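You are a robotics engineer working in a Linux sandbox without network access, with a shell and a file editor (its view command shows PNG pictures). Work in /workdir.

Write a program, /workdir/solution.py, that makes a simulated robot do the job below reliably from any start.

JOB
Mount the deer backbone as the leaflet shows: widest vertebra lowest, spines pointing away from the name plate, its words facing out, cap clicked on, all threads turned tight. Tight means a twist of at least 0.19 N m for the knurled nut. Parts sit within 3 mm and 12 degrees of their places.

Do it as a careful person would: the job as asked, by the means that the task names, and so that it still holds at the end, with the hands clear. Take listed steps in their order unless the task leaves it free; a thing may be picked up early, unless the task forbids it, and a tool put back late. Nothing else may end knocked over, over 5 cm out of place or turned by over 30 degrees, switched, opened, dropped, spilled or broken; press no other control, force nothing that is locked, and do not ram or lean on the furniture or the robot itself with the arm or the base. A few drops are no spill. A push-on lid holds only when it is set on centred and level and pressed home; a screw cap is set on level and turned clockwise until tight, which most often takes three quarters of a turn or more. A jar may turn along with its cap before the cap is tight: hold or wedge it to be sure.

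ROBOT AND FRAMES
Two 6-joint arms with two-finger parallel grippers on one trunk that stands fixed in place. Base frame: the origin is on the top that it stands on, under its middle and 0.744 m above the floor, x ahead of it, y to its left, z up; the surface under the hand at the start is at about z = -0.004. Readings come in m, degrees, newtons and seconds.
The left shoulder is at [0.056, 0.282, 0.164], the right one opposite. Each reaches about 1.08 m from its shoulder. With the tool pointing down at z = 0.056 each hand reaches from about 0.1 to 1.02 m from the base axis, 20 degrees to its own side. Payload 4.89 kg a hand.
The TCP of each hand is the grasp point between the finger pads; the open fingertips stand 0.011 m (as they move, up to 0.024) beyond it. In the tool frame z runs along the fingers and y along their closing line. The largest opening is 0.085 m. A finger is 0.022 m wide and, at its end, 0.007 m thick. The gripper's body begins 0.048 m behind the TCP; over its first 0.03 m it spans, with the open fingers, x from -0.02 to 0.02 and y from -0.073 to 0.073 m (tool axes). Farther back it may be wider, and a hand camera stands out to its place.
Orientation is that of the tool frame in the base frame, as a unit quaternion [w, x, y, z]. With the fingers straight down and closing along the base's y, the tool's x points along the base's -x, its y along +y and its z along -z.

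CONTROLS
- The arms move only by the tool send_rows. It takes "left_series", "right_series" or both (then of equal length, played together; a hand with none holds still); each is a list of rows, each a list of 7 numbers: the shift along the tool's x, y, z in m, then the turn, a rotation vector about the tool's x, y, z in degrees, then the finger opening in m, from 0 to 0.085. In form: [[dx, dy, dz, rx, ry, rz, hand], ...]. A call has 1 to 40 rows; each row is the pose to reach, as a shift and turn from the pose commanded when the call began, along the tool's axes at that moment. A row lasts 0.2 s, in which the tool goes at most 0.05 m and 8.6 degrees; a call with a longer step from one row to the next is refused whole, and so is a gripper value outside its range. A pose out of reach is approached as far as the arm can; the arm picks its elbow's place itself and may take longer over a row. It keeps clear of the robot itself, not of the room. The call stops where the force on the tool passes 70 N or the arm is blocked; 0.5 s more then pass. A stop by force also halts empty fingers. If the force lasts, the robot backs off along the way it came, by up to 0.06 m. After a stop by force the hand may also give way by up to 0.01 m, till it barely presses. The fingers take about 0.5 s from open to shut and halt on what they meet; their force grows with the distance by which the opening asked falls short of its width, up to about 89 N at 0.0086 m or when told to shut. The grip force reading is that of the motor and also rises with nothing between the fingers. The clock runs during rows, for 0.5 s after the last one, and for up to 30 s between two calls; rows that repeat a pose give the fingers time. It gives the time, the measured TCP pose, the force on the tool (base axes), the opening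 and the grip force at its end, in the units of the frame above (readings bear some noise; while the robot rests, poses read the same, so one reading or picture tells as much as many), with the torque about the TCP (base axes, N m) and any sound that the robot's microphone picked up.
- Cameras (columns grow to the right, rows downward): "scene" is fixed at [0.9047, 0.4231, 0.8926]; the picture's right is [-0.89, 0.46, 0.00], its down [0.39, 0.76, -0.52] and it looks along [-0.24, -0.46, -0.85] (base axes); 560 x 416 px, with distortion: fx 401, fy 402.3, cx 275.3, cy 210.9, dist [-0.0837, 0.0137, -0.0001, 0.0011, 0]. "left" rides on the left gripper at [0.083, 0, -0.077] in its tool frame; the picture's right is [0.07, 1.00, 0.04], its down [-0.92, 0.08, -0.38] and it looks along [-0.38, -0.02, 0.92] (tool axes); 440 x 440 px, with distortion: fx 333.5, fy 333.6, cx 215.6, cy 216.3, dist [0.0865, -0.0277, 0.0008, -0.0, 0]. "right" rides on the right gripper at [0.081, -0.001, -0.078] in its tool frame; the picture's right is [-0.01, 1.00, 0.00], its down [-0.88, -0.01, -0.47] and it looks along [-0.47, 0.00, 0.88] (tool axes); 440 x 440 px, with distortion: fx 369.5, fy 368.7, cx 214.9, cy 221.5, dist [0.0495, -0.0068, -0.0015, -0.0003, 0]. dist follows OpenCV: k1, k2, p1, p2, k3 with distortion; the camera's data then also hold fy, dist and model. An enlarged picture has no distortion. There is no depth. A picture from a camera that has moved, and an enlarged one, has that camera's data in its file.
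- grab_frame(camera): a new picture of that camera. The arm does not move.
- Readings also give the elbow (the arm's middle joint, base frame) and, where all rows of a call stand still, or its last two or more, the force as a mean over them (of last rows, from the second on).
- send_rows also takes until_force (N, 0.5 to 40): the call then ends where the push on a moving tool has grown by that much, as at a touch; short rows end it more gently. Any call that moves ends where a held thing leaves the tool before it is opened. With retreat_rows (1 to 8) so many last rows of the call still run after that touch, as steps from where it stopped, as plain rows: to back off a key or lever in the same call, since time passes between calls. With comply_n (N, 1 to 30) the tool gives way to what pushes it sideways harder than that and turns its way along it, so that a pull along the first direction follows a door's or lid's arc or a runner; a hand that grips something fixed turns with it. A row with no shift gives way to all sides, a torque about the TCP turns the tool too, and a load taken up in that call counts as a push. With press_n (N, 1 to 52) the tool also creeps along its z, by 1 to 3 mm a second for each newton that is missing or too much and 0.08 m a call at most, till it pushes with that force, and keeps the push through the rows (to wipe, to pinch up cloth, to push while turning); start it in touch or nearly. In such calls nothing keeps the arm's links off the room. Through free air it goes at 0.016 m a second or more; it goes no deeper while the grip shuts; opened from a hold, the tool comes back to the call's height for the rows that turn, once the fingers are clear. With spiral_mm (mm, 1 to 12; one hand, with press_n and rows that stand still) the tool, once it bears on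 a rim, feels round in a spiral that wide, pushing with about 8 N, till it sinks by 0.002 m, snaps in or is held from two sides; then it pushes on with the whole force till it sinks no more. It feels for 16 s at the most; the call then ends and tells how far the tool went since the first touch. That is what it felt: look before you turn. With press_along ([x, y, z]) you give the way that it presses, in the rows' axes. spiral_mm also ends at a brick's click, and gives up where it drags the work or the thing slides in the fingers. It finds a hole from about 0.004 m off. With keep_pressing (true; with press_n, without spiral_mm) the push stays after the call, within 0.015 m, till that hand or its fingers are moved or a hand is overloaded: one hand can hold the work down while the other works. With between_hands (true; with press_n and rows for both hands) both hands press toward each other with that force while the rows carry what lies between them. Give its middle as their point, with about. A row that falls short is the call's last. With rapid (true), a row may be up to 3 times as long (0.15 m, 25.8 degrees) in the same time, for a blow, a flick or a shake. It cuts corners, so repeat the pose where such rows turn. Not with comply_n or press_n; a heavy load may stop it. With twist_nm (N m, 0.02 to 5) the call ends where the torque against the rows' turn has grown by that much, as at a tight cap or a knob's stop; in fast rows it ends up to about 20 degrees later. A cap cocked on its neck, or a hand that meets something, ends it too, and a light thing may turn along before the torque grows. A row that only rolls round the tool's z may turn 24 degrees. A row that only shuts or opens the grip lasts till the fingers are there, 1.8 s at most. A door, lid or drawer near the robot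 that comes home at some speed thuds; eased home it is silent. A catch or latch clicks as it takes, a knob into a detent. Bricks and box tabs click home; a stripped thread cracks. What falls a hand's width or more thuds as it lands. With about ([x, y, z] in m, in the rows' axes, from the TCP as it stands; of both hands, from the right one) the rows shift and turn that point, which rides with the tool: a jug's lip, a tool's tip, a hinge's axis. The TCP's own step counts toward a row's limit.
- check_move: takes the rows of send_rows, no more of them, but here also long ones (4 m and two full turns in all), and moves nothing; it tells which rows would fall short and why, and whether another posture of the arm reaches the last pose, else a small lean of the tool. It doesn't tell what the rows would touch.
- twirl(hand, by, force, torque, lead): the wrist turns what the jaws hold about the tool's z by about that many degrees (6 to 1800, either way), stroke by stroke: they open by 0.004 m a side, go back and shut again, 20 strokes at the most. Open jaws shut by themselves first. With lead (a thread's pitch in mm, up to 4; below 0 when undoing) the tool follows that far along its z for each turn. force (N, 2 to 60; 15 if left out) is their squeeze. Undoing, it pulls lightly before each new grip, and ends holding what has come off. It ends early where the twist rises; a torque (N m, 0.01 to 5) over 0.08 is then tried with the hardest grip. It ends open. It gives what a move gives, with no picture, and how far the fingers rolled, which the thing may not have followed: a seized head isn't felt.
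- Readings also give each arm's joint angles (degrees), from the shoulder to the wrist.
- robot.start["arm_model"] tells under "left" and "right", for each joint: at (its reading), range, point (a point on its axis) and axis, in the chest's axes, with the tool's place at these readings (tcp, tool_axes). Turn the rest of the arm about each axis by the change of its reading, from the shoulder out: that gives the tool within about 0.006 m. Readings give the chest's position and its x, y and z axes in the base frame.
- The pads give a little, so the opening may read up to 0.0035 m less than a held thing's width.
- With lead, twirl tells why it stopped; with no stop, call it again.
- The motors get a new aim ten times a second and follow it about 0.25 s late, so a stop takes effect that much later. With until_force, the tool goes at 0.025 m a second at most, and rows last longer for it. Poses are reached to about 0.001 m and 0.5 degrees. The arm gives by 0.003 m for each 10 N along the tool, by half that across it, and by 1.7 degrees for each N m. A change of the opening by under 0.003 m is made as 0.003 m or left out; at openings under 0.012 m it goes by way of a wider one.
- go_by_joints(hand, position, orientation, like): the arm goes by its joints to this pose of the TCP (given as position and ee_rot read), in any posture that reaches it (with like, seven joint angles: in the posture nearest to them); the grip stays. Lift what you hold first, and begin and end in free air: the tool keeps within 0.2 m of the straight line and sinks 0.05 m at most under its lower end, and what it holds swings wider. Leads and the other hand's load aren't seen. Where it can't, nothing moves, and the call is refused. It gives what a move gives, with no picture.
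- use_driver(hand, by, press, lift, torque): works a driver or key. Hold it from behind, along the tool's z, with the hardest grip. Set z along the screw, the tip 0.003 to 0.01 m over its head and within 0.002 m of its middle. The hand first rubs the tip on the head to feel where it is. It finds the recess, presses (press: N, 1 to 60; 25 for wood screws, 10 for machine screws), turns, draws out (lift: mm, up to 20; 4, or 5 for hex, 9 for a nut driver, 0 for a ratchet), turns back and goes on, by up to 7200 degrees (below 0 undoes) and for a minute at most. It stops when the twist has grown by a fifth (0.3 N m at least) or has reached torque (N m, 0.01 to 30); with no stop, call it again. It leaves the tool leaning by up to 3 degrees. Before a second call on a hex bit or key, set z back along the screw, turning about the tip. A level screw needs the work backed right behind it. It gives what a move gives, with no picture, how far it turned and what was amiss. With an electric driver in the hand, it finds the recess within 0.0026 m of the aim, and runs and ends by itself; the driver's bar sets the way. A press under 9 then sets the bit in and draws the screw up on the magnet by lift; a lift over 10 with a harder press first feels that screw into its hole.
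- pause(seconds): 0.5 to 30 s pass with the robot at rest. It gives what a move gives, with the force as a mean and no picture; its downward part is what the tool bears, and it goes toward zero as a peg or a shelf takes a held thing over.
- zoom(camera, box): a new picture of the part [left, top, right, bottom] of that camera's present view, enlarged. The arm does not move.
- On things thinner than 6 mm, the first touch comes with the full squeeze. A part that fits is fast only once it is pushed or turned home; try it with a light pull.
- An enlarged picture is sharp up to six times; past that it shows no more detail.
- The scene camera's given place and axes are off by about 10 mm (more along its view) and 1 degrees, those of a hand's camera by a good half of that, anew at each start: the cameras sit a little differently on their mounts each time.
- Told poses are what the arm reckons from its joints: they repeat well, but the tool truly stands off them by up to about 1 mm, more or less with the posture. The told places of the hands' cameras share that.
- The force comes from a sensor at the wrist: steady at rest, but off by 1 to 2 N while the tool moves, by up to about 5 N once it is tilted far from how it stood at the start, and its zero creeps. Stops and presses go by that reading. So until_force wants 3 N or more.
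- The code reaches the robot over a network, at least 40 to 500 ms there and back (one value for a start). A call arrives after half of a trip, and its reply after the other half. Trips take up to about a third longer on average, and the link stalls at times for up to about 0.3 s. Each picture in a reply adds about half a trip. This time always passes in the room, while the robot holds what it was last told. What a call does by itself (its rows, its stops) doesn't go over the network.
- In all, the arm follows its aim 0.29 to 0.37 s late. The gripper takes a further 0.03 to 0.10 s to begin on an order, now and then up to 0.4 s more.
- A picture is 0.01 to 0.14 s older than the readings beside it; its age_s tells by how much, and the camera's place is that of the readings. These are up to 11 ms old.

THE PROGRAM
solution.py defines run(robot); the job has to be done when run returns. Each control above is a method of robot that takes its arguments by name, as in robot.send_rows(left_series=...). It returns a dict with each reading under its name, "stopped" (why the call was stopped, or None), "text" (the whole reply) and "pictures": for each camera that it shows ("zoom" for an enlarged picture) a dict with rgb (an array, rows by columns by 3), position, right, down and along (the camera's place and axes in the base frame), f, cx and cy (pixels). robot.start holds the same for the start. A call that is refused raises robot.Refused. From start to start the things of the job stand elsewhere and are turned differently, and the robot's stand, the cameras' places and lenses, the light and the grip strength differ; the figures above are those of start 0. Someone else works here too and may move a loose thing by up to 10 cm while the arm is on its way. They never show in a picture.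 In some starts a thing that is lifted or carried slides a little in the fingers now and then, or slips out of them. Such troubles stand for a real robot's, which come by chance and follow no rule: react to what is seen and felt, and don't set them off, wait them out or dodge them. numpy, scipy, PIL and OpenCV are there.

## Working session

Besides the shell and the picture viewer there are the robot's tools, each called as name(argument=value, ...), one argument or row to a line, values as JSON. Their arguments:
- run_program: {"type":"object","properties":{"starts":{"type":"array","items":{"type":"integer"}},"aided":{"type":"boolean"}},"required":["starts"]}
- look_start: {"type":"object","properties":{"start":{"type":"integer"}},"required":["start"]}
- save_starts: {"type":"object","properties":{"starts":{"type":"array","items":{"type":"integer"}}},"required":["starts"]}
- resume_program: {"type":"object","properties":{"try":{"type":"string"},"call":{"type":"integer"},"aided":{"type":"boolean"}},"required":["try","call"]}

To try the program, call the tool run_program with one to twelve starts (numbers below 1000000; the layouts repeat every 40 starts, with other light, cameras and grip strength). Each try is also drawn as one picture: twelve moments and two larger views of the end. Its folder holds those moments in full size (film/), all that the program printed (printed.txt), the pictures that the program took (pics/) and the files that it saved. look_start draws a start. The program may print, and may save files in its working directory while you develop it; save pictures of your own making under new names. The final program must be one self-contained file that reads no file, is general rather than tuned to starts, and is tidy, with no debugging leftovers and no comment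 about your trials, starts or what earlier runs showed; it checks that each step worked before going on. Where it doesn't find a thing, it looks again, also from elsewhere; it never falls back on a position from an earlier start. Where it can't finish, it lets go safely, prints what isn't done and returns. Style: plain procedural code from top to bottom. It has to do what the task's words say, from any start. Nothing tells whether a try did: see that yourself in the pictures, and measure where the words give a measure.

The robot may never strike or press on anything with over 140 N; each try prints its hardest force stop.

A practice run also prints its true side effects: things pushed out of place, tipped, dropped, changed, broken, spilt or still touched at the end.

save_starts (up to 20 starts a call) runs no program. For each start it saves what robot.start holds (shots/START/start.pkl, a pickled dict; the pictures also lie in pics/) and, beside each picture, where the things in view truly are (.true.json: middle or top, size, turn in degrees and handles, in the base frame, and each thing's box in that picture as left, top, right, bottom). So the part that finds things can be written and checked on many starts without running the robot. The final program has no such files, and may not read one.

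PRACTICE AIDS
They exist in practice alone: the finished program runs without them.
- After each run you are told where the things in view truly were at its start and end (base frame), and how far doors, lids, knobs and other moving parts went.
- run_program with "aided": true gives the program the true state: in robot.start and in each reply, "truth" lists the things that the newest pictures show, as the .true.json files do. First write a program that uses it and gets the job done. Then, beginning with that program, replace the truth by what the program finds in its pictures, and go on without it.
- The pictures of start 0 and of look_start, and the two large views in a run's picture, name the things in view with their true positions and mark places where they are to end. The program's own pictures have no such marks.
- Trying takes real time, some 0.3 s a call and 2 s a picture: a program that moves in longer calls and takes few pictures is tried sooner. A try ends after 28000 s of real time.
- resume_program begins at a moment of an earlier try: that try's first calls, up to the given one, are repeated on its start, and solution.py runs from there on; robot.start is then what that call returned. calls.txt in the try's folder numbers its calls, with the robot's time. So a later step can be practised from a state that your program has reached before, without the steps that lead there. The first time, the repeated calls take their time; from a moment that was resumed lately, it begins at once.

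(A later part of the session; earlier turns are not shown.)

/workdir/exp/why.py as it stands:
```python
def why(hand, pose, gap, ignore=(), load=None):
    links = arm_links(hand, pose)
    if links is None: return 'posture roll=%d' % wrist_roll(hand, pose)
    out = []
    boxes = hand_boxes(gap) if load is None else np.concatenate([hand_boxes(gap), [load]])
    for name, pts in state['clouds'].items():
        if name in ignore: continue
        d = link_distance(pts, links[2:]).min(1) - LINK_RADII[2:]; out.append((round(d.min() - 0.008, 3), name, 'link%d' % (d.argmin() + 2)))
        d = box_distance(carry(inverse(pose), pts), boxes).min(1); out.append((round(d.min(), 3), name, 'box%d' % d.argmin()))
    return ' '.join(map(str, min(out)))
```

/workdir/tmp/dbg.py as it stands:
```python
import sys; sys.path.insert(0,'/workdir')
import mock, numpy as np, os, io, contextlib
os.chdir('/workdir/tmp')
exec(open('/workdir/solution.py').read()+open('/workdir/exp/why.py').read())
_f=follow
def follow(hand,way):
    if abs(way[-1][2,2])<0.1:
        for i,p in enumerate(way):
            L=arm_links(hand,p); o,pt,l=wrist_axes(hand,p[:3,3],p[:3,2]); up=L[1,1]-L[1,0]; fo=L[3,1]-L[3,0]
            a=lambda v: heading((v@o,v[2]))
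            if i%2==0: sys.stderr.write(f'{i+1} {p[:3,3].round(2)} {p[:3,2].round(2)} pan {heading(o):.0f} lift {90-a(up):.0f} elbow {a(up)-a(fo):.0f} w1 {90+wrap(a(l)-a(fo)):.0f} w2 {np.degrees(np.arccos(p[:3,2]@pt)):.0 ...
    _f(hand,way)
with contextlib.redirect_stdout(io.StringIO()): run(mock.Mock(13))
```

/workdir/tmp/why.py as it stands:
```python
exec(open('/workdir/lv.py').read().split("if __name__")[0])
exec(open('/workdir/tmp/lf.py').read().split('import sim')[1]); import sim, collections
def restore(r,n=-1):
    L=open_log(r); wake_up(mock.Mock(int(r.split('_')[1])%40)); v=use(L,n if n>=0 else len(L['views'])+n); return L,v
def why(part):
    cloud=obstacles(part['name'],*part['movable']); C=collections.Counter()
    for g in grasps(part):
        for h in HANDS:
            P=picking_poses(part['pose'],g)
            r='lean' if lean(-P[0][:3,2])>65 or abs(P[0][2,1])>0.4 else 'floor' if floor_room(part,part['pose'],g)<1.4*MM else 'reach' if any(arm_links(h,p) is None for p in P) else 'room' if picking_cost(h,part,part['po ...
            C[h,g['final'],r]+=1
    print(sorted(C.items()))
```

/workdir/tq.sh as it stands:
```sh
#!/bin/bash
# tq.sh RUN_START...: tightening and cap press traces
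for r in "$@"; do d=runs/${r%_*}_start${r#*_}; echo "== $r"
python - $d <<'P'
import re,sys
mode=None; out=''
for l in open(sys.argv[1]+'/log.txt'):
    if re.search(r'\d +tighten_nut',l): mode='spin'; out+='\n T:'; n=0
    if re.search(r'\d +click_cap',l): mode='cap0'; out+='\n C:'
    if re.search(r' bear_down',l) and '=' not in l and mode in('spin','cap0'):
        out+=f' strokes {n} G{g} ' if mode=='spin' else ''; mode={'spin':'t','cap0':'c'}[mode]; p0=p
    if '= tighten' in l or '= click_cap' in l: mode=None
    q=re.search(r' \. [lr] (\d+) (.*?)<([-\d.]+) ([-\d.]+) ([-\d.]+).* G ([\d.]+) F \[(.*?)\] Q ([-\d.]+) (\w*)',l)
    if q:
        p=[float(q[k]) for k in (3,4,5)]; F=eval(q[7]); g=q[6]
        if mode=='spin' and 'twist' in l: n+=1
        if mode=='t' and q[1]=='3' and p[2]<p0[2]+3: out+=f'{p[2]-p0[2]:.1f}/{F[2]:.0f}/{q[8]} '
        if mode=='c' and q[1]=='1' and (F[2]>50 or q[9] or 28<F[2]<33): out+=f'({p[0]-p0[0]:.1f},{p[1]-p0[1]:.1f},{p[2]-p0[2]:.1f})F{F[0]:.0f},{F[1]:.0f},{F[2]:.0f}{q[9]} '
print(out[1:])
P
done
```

```bash
cd /workdir; ./tq.sh 034_140 034_141 034_143 034_149 034_165 034_160 2>&1 | cut -c1-260; grep -h TROUBLE runs/034*/log.txt | cut -c1-200; grep -h "leant" runs/034*/log.txt | head; sed -n 1,60p exp/dbg.py
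```

```text
== 034_140
 T: strokes 6 G65.7 0.0/0/0.11 0.0/0/0.14 0.0/0/0.18 0.0/0/0.25 0.0/0/0.21 -0.1/0/0.36 -0.1/0/0.33 -0.1/0/0.15 
 C:(0.2,-0.2,-1.7)F1,-1,11snap 
== 034_141
 T: strokes 6 G57.7 0.0/-0/0.08 0.0/-0/0.11 0.0/-0/0.18 0.0/-0/0.2 0.0/-1/0.24 0.0/-0/0.27 0.0/-0/0.3 0.0/-0/-0.2 
 C:(0.2,0.2,-1.7)F2,-1,13snap 
== 034_143
 T: strokes 6 G72.1 -0.1/-1/0.18 -0.1/-1/0.2 -0.1/-1/0.27 -0.1/-0/0.34 -0.1/-0/0.32 -0.1/-0/-0.1 
 C:(1.1,0.5,-1.8)F-3,0,29snap 
== 034_149
 T: strokes 6 G78.6 -0.1/0/0.16 -0.1/0/0.16 -0.1/0/0.2 -0.1/0/0.24 -0.1/0/0.3 -0.1/0/0.27 -0.1/0/-0.16 
 C:(0.2,0.1,-1.6)F0,2,18snap 
== 034_165
 T: strokes 8 G82.8 0.0/2/0.09 0.0/3/0.14 0.0/3/0.22 -0.1/2/0.23 -0.1/2/0.24 -0.1/2/0.29 -0.1/2/0.29 -0.1/3/-0.17 
 C:(-0.1,0.1,-1.5)F2,-1,11snap 
== 034_160
 T: strokes 8 G87.4 0.0/4/0.02 0.0/5/0.07 0.0/3/0.27 -0.2/1/0.18 -0.2/3/0.29 -0.2/-0/-0.01 
 C:(0.7,-0.2,-1.5)F-3,2,15snap 
  826.8 c410     TROUBLE the nut has moved
  829.8 c412   TROUBLE the nut has moved
  834.8 c414     TROUBLE the nut is not where it was
  834.8 c414   TROUBLE the nut is not where it was
  451.4 c244     TROUBLE the vertebra 3 is not where it was
  454.2 c246   TROUBLE the vertebra 3 is not where it was
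  487.7 c280     TROUBLE the vertebra 4 has moved
  490.4 c282   TROUBLE the vertebra 4 has moved


# ---------------------------------------------------------------- development log
import pickle, time, traceback
np.set_printoptions(precision=2, suppress=True, linewidth=200)
DBG = {'views': [], 'lines': [], 't': 0.0, 'truth': None, 'depth': 0, 'stack': [], 'calls': 0, 'fits': []}


def say(*a):
    DBG['lines'].append(f"{DBG['t']:7.1f} c{DBG['calls']:<4d}" + '  ' * DBG['depth'] + ' '.join(map(str, a)))
    with open('log.txt', 'a') as f:
        f.write(DBG['lines'][-1] + '\n')


def brief(x):
    if isinstance(x, np.ndarray) and x.shape == (4, 4):
        return f'<{x[0,3]*1000:.1f} {x[1,3]*1000:.1f} {x[2,3]*1000:.1f} y{heading(x[:3,0]):.1f} l{lean(x[:3,2]):.1f}>'
    if isinstance(x, dict):
        if 'rgb' in x: return f"view{x.get('n')}"
        if 'kind' in x: return x.get('name') or f"{x['kind']}{x['rank']}"
        return '{' + ' '.join(f'{k}={brief(v)}' for k, v in x.items() if k != 'poses') + '}'
    if isinstance(x, (list, tuple)): return '[' + ' '.join(brief(v) for v in x[:4]) + (' ..]' if len(x) > 4 else ']')
    if isinstance(x, (float, np.floating)): return f'{x:.4f}'
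    if isinstance(x, np.ndarray): return str(x.round(4).tolist()) if x.size < 20 else f'array{x.shape}'
    return str(x)


def lean_things():
    return {n: {**{k: v for k, v in t.items() if k != 'grasps'}, 'failed': list(t.get('failed', []))} for n, t in things.items()}


_call = call
def call(name, **a):
    DBG['calls'] += 1
    r = _call(name, **a)
    if r.get('truth') and r.get('pictures'): DBG['truth'] = r['truth']
    DBG['t'] = r.get('t', DBG['t'])
    if name == 'send_rows':
        h = 'left' if 'left_series' in a else 'right'
        say('.', h[0], len(a[h + '_series']), {k: v for k, v in a.items() if 'series' not in k} or '', brief(tool(h)), f"g{state['gap'][h]*1000:.1f}/{opening(h)*1000:.1f}",
            'G', r[h + '_grip_force'], 'F', r[h + '_wrist_force'], 'Q', r[h + '_ft_torque'][2], r.get('heard') or '', (r['stopped'] or '')[:70], f"other {r[OTHER[h] + '_wrist_force']}" if np.abs(r[OTHER[h] + '_wrist_force']).max() > 6 else '',
            {k: v for k, v in r.items() if not k.startswith(('left_', 'right_', 'chest', 'stopped')) and 'joints allow' not in k and k not in ('t', 'text', 'pictures', 'truth', 'heard')} or '')
    return r


_take = take
def take(*a, **k):
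    v = _take(*a, **k)
    v['n'] = len(DBG['views'])
    keep = {key: v[key] for key in ('hand', 'f', 'told', 'centre', 'tool', 'gap', 'n')}
    keep.update(png=cv2.imencode('.png', v['rgb'])[1], tag='/'.join(DBG['stack'][-2:]), truth=DBG['truth'], t=DBG['t'], scale=state['scale'],
                correction=dict(state['correction']), board_z=state['board_z'], stand_z=dict(state['stand_z']),
                things=lean_things())
    DBG['views'].append(keep)
    return v


_fit = fit
def fit(thing, guess, views, doubt, reach=0.0, others=(), *a, **k):
    r = _fit(thing, guess, views, doubt, reach, others, *a, **k)
```

View /workdir/runs/034_start165/film.png

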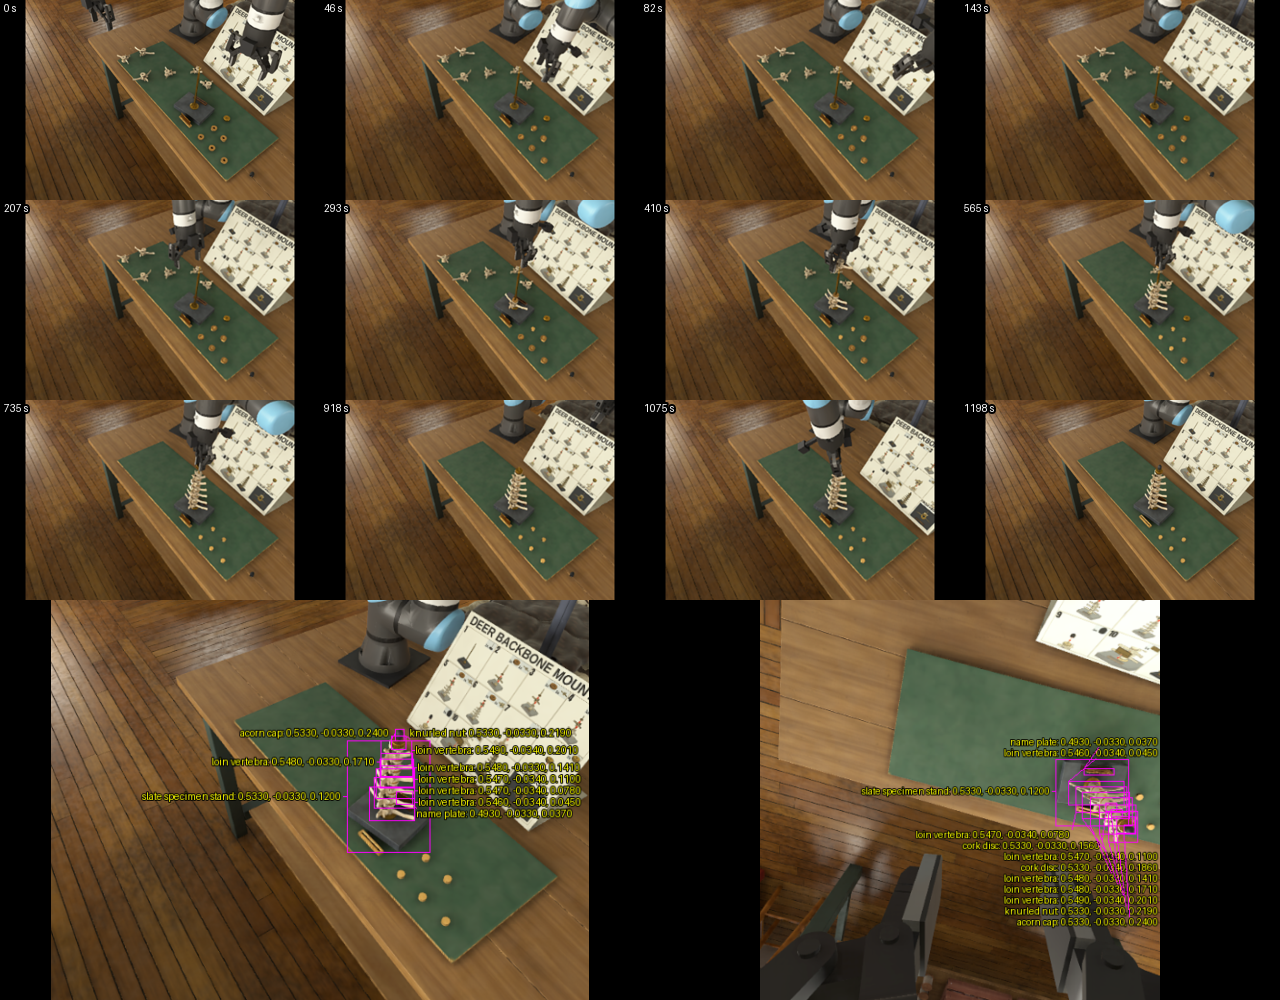

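```bash
cd /workdir && python - <<'P'
import re
for run in ('034_start165','034_start140'):
    prev=None
    print(run)
    L=open(f'runs/{run}/log.txt').read().splitlines()
    for i,l in enumerate(L):
        m=re.match(r' *([\d.]+) c(\d+)',l)
        if not m: continue
        t=float(m[1])
        if prev is not None and t-prev>17: print(f'{t-prev:.0f}', L[i-2][:150],'|||', L[i-1][:150],'|||', l[:100])
        prev=t
P
sed -n 60,120p exp/dbg.py
```

```text
034_start165
41    54.1 c47          = recognise [[0.1620 bone3 <635.3 276.8 22.9 y170.2 l90.5>] [0.1301 disc3 <621.7 295.4 3.7 y-145.3 l27.0>] [0.1300 nut3 <615.3 28 |||    54.1 c47        = scan None cpu 36.1 |||    95.4 c48      . l 8  <520.6 -82.7 385.4 y-139.9 l158.1> g85.0/85.3 G 0.0 F [0.1, 0.8, -1.3] Q 0.0
25    95.4 c56          = recognise [[0.0917 bone3 <721.4 -58.0 24.4 y74.3 l90.6>] [0.0948 disc3 <734.8 -44.7 -3.9 y-0.9 l0.0>] [0.1034 nut3 <733.1 -43.3 |||    95.4 c56        = scan None cpu 20.8 |||   120.0 c57      . l 7  <438.3 -338.6 385.6 y-100.2 l158.0> g85.0/85.3 G 0.1 F [-0.2, 0.4, -1.1] Q -
30   120.0 c66          = recognise [[0.0714 bone3 <588.9 -575.4 5.4 y68.1 l90.0>] [0.0515 disc3 <637.0 -605.0 -5.9 y-2.3 l0.0>] [0.1417 nut3 <609.1 -635 |||   120.0 c66        = scan None cpu 23.2 |||   150.2 c67      . l 22  <621.3 -65.4 334.9 y100.5 l170.3> g85.0/85.3 G 0.1 F [0.2, -0.7, -0.6] Q -0
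18   153.0 c75          = recognise [[0.0927 bone3 <744.9 53.6 24.0 y79.7 l89.6>] [0.0686 disc3 <736.4 -5.4 -2.8 y6.6 l0.0>] [0.1341 nut3 <728.7 5.2 8.4  |||   153.0 c75        = scan None cpu 12.9 |||   170.9 c76      . l 14  <543.7 72.1 314.4 y123.8 l173.8> g85.0/85.3 G 0.0 F [0.6, 0.0, -0.1] Q -0.0
34   927.6 c522     . r 3  <153.3 164.9 295.0 y-105.7 l149.8> g40.0/40.0 G 0.0 F [0.2, 2.5, 0.3] Q -0.2     |||   927.6 c522     measure_leaflet |||   961.8 c523       . r 17  <362.4 -284.5 383.3 y174.2 l179.8> g85.0/84.9 G 0.1 F [-0.5, 0.2, 0.7] Q 
034_start140
50    80.2 c49          = recognise [[0.0412 bone3 <456.7 243.3 24.4 y80.3 l88.3>] [0.0872 disc3 <426.6 200.8 -1.8 y0.4 l0.0>] [0.1093 nut3 <452.6 194.4  |||    80.2 c49        = scan None cpu 40.4 |||   130.5 c50      . l 8  <524.0 -197.7 371.1 y-140.0 l158.1> g85.0/85.1 G 0.1 F [-0.6, -0.6, 0.9] Q 0
38   130.5 c60          = recognise [[0.1462 bone3 <609.2 -172.9 33.7 y71.3 l92.5>] [0.2272 disc3 <596.1 -201.8 34.3 y2.7 l0.0>] [0.3894 nut3 <605.9 -199 |||   130.5 c60        = scan None cpu 28.9 |||   168.9 c61      . l 16  <375.7 -379.5 359.9 y120.0 l162.3> g85.0/85.1 G 0.1 F [0.5, -0.2, 1.0] Q -0
27   168.9 c65      = leaflet_refuge <303.7 5.2 -6.0 y81.7 l0.0> cpu 10.3 |||   168.9 c65    move_leaflet <303.7 5.2 -6.0 y81.7 l0.0> |||   196.2 c66      . l 14  <296.1 191.7 382.6 y159.4 l179.8> g85.0/85.1 G 0.1 F [0.2, -0.9, 0.2] Q -0.
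34  1195.8 c567   . r 3  <114.1 -96.7 296.3 y-95.7 l149.9> g40.0/40.0 G 0.0 F [-0.8, 0.0, 0.4] Q 0.01     |||  1195.8 c567   measure_leaflet |||  1229.4 c568     . r 13  <359.7 -285.1 663.8 y-172.9 l179.9> g40.0/40.0 G 0.0 F [0.1, -0.6, 0.5] Q 0
    r = _fit(thing, guess, views, doubt, reach, others, *a, **k)
    if not {'recognise', 'find_leaflet'} & set(DBG['stack']):
        say('fit', brief(thing), [v['n'] for v in views], brief(guess), '->', brief(r[0]), r[1].round(2))
        DBG['fits'].append(dict(thing={'kind': thing['kind'], 'rank': thing['rank']}, guess=guess, pose=r[0], support=r[1], views=[v['n'] for v in views], by=DBG['stack'][-1],
                                doubt=doubt, reach=reach, others=[({'kind': t['kind'], 'rank': t['rank']}, p) for t, p in others]))
    return r


_search = search
def search(*names):
    if DBG.get(names, 0) >= 2: raise Trouble('given up')
    try:
        return _search(*names)
    except Trouble as e:
        DBG[names] = DBG.get(names, 0) + ('not found' in str(e))
        raise


_go = go
def go(hand, goal, *a):
    DBG['go'] = (hand, goal, *a)
    return _go(hand, goal, *a)


def traced(name):
    inner = globals()[name]
    def outer(*a, **k):
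        say(name, *map(brief, a)); DBG['depth'] += 1; DBG['stack'].append(name); cpu = time.process_time()
        try:
            r = inner(*a, **k)
            say('=', name, brief(r), f'cpu {time.process_time() - cpu:.1f}')
            return r
        except Trouble as e:
            say('TROUBLE', e)
            if not hasattr(e, 'kept') and any(w in str(e) for w in ('free way', 'no hand', 'cannot get', 'no room')):
                e.kept = True
                pickle.dump((DBG.get('go'), {k: v for k, v in state.items() if k not in ('robot', 'lens')}, lean_things()), open(f"noway{DBG['calls']}.pkl", 'wb'))
            raise
        finally:
            DBG['depth'] -= 1; DBG['stack'].pop()
    globals()[name] = outer


for _n in '''overview find_board find_leaflet search scan recognise calibrate survey refit_board make_plan moving_plan measure_leaflet move_leaflet leaflet_refuge look_closely
    measure_hold pick_up set_down set_aside measure_stand measure_nut line_up insert check_seat try_mounting hover_over_rod steadying_poses steady_stand turn_nut bear_down tighten_nut click_cap press_on press_plate
    thread is_seated finish stand_back'''.split():
    if _n in globals(): traced(_n)

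_run = run
def run(robot):
    open('log.txt', 'w').close()
    try:
        _run(robot)
    except Exception:
        print('\n'.join(l for l in traceback.format_exc().split('\n') if l.strip(' ~^') and 'outer' not in l and 'inner' not in l)[-700:])
    finally:
        fixed = {k: state[k] for k in ('shoulder', 'mount')}
        fixed['lens'] = {h: {k: (np.zeros_like(x) if k == 'rgb' else x) for k, x in p.items() if k in ('rgb', 'f', 'cx', 'cy', 'dist')} for h, p in state['lens'].items()}
        pickle.dump(dict({k: DBG[k] for k in ('views', 'fits')}, fixed=fixed, things=lean_things()), open('log.pkl', 'wb'))
        print('t', DBG['t'], 'calls', DBG['calls'], 'views', len(DBG['views']), 'cpu', round(time.process_time()))
```

```bash
cd /workdir && grep -E "cpu [0-9]{2,}" runs/034_start165/log.txt | sed -E 's/(.{70}).*(cpu.*)/\1 .. \2/' | head -40; cat src/i_leaflet.py
```

```text
   54.1 c47        = scan None cpu 36.1
   95.4 c56        = scan None cpu 20.8
  120.0 c66        = scan None cpu 23.2
  153.0 c75        = scan None cpu 12.9
  170.9 c78      = search [view19 view34 view42 view51 ..] cpu 95.9
  170.9 c78    = survey None cpu 103.5
  973.5 c529       = measure_leaflet None cpu 622.8
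  973.5 c529     = move_leaflet None cpu 625.5
  973.5 c529   = try_mounting None cpu 631.9
 1106.3 c598   = try_mounting None cpu 13.7
# ---------------------------------------------------------------- the leaflet, which may stand in an arm's way

def leaflet_path(goal):
    start = things['leaflet']['pose']
    swing, count = wrap(heading(goal[:3, 0]) - heading(start[:3, 0])), 2 + int(apart(start, goal)[0] / 0.025)
    return [upright(start[:3, 3] * (1 - s) + goal[:3, 3] * s, heading(start[:3, 0]) + swing * s) for s in np.linspace(0, 1, count)]


def leaflet_room(pose, cloud):
    """How far the leaflet, with the foot plate behind it, keeps from the board and from everything else."""
    corners = rectangle(0.42, 0.193, 0, 0.0965)
    foot = carry(pose, np.vstack([line(a, b, 0.02) for a, b in zip(corners, np.roll(corners, 1, 0))]))
    rim = carry(pose, line([-0.21, 0.15, 0.263], [0.21, 0.15, 0.263], 0.02))
    return min(beyond('board', foot).min(), cloud_distance(balls(np.vstack([foot, rim]), 0.0), cloud))


def leaflet_grips(path):
    """Ways to take the leaflet along the path by its top edge: hand, grasp, the tool's poses and the room taken."""
    rest = obstacles('leaflet')
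    scenes = [np.vstack([rest, cloud_of(things['leaflet'], pose)]) for pose in path]
    holds = sorted(itertools.product((0, 0.06, -0.06, 0.12, -0.12, 0.18, -0.18), (0, 20, 40, -20)),
                   key=lambda hold: abs(hold[0]) + abs(hold[1]) / 400)
    for room, (x, tilt), hand, azimuth in itertools.product((0.012, 0.004), holds, HANDS, (0, 180)):
        grasp = shift(x, 0.15, 0.263) @ turn(EX, -30) @ hand_down((0, 0, 0), azimuth, tilt) @ shift(z=0.004)
        poses = [pose @ grasp for pose in path] + [pose @ grasp @ shift(z=-0.05) for pose in (path[0], path[-1])]
        if all(clearance(hand, pose, 0.04, scene) > room for pose, scene in zip(poses, scenes + [scenes[0], scenes[-1]])):
            if any(waiting_places(OTHER[hand], poses, np.vstack(scenes), 0.04)):
                yield hand, grasp, poses, np.vstack(scenes)


def measure_leaflet():
    """Look at the leaflet's two lower corners."""
    leaflet, views = things['leaflet'], []
    for x in (-0.15, 0.15):
        point, front = carry(leaflet['pose'], [x, 0.03, 0.05]), heading(-leaflet['pose'][:3, 1])
        for hand in sorted(HANDS, key=lambda hand: hand not in state['stand_z']):
            state['gap'][hand] = WIDE_OPEN
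            view = look(hand, point, None, 0.55, (15, 30, 42), front + np.arange(-80, 81, 20))
            if view:
                views.append(view)
                break
    pose = find_leaflet(views, leaflet['pose']) if views else None
    if pose is None:
        raise Trouble('the leaflet is not where it was')
    leaflet['pose'] = pose


def move_leaflet(goal):
    """Slide the leaflet to the goal by its top edge."""
    leaflet = things['leaflet']
    path = leaflet_path(goal)
    for hand, grasp, poses, sweep in leaflet_grips(path):
        state['gap'][hand] = 0.04
        if go(hand, path[0] @ grasp @ shift(z=-0.05), poses, sweep):
            break
    else:
        raise Trouble('there is no free way to the leaflet')
    try:
        if slide(hand, path[0] @ grasp, 0.005, until_force=4)['stopped']:
            raise Trouble('the fingers met something on their way to the leaflet')
        set_gap(hand, 0.0)
        way = [state['aim'][hand]] + [shift(z=3 * MM) @ pose @ grasp for pose in path] + [path[-1] @ grasp]
        play(hand, [pose for a, b in itertools.pairwise(way) for pose in between(hand, a, b, 0.013)])
        pose = tool(hand) @ inverse(grasp)
        leaflet['pose'] = upright([*pose[:2, 3], goal[2, 3]], heading(pose[:3, 0]))
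    finally:
        set_gap(hand, 0.04)
        slide(hand, state['aim'][hand] @ shift(z=-0.05), 0.02)
        measure_leaflet()


def leaflet_refuge(plan):
    """A place behind the board where the leaflet is out of this plan's way and hinders the rest least; else None."""
    leaflet, board, cloud = things['leaflet'], things['board']['pose'], obstacles('leaflet')
    later = [mounting_plan(part, part['pose'], {}) for part in placed() if part['name'] in PARTS and not part['mounted']]
    yaw = heading(leaflet['home'][:3, 0])
    yaws = yaw, yaw + wrap(2 * (heading(board[:3, 0]) - yaw)) / 2
    least, options = min(0.01, leaflet_room(leaflet['pose'], cloud) - 2 * MM), []
    for x, y, yaw in itertools.product(np.arange(-0.2, 0.29, 0.04), (-0.06, -0.04, -0.02, 0, 0.02), yaws):
        pose = upright(carry(upright(leaflet['home'][:3, 3], yaws[1]), [x, y, 0]), yaw)
        if (leaflet_room(pose, cloud) > 0.012 and not hinders(pose, plan['hand'], plan['poses'])
                and all(leaflet_room(step, cloud) > least for step in leaflet_path(pose))):
            nearby = [pose @ shift(*offset) for offset in ring(0.015, 0, 4)]
            hindrance = [np.mean([hinders(near, each['hand'], each['poses']) for near in nearby]) for each in [plan] + later if each]
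            if hindrance[0] < 0.3:
                options.append((3 * hindrance[0] + sum(hindrance) + apart(pose, leaflet['pose'])[0], pose))
    for _, pose in sorted(options, key=lambda option: option[0])[:8]:
        if any(leaflet_grips(leaflet_path(pose))):
            return pose
    return None
```

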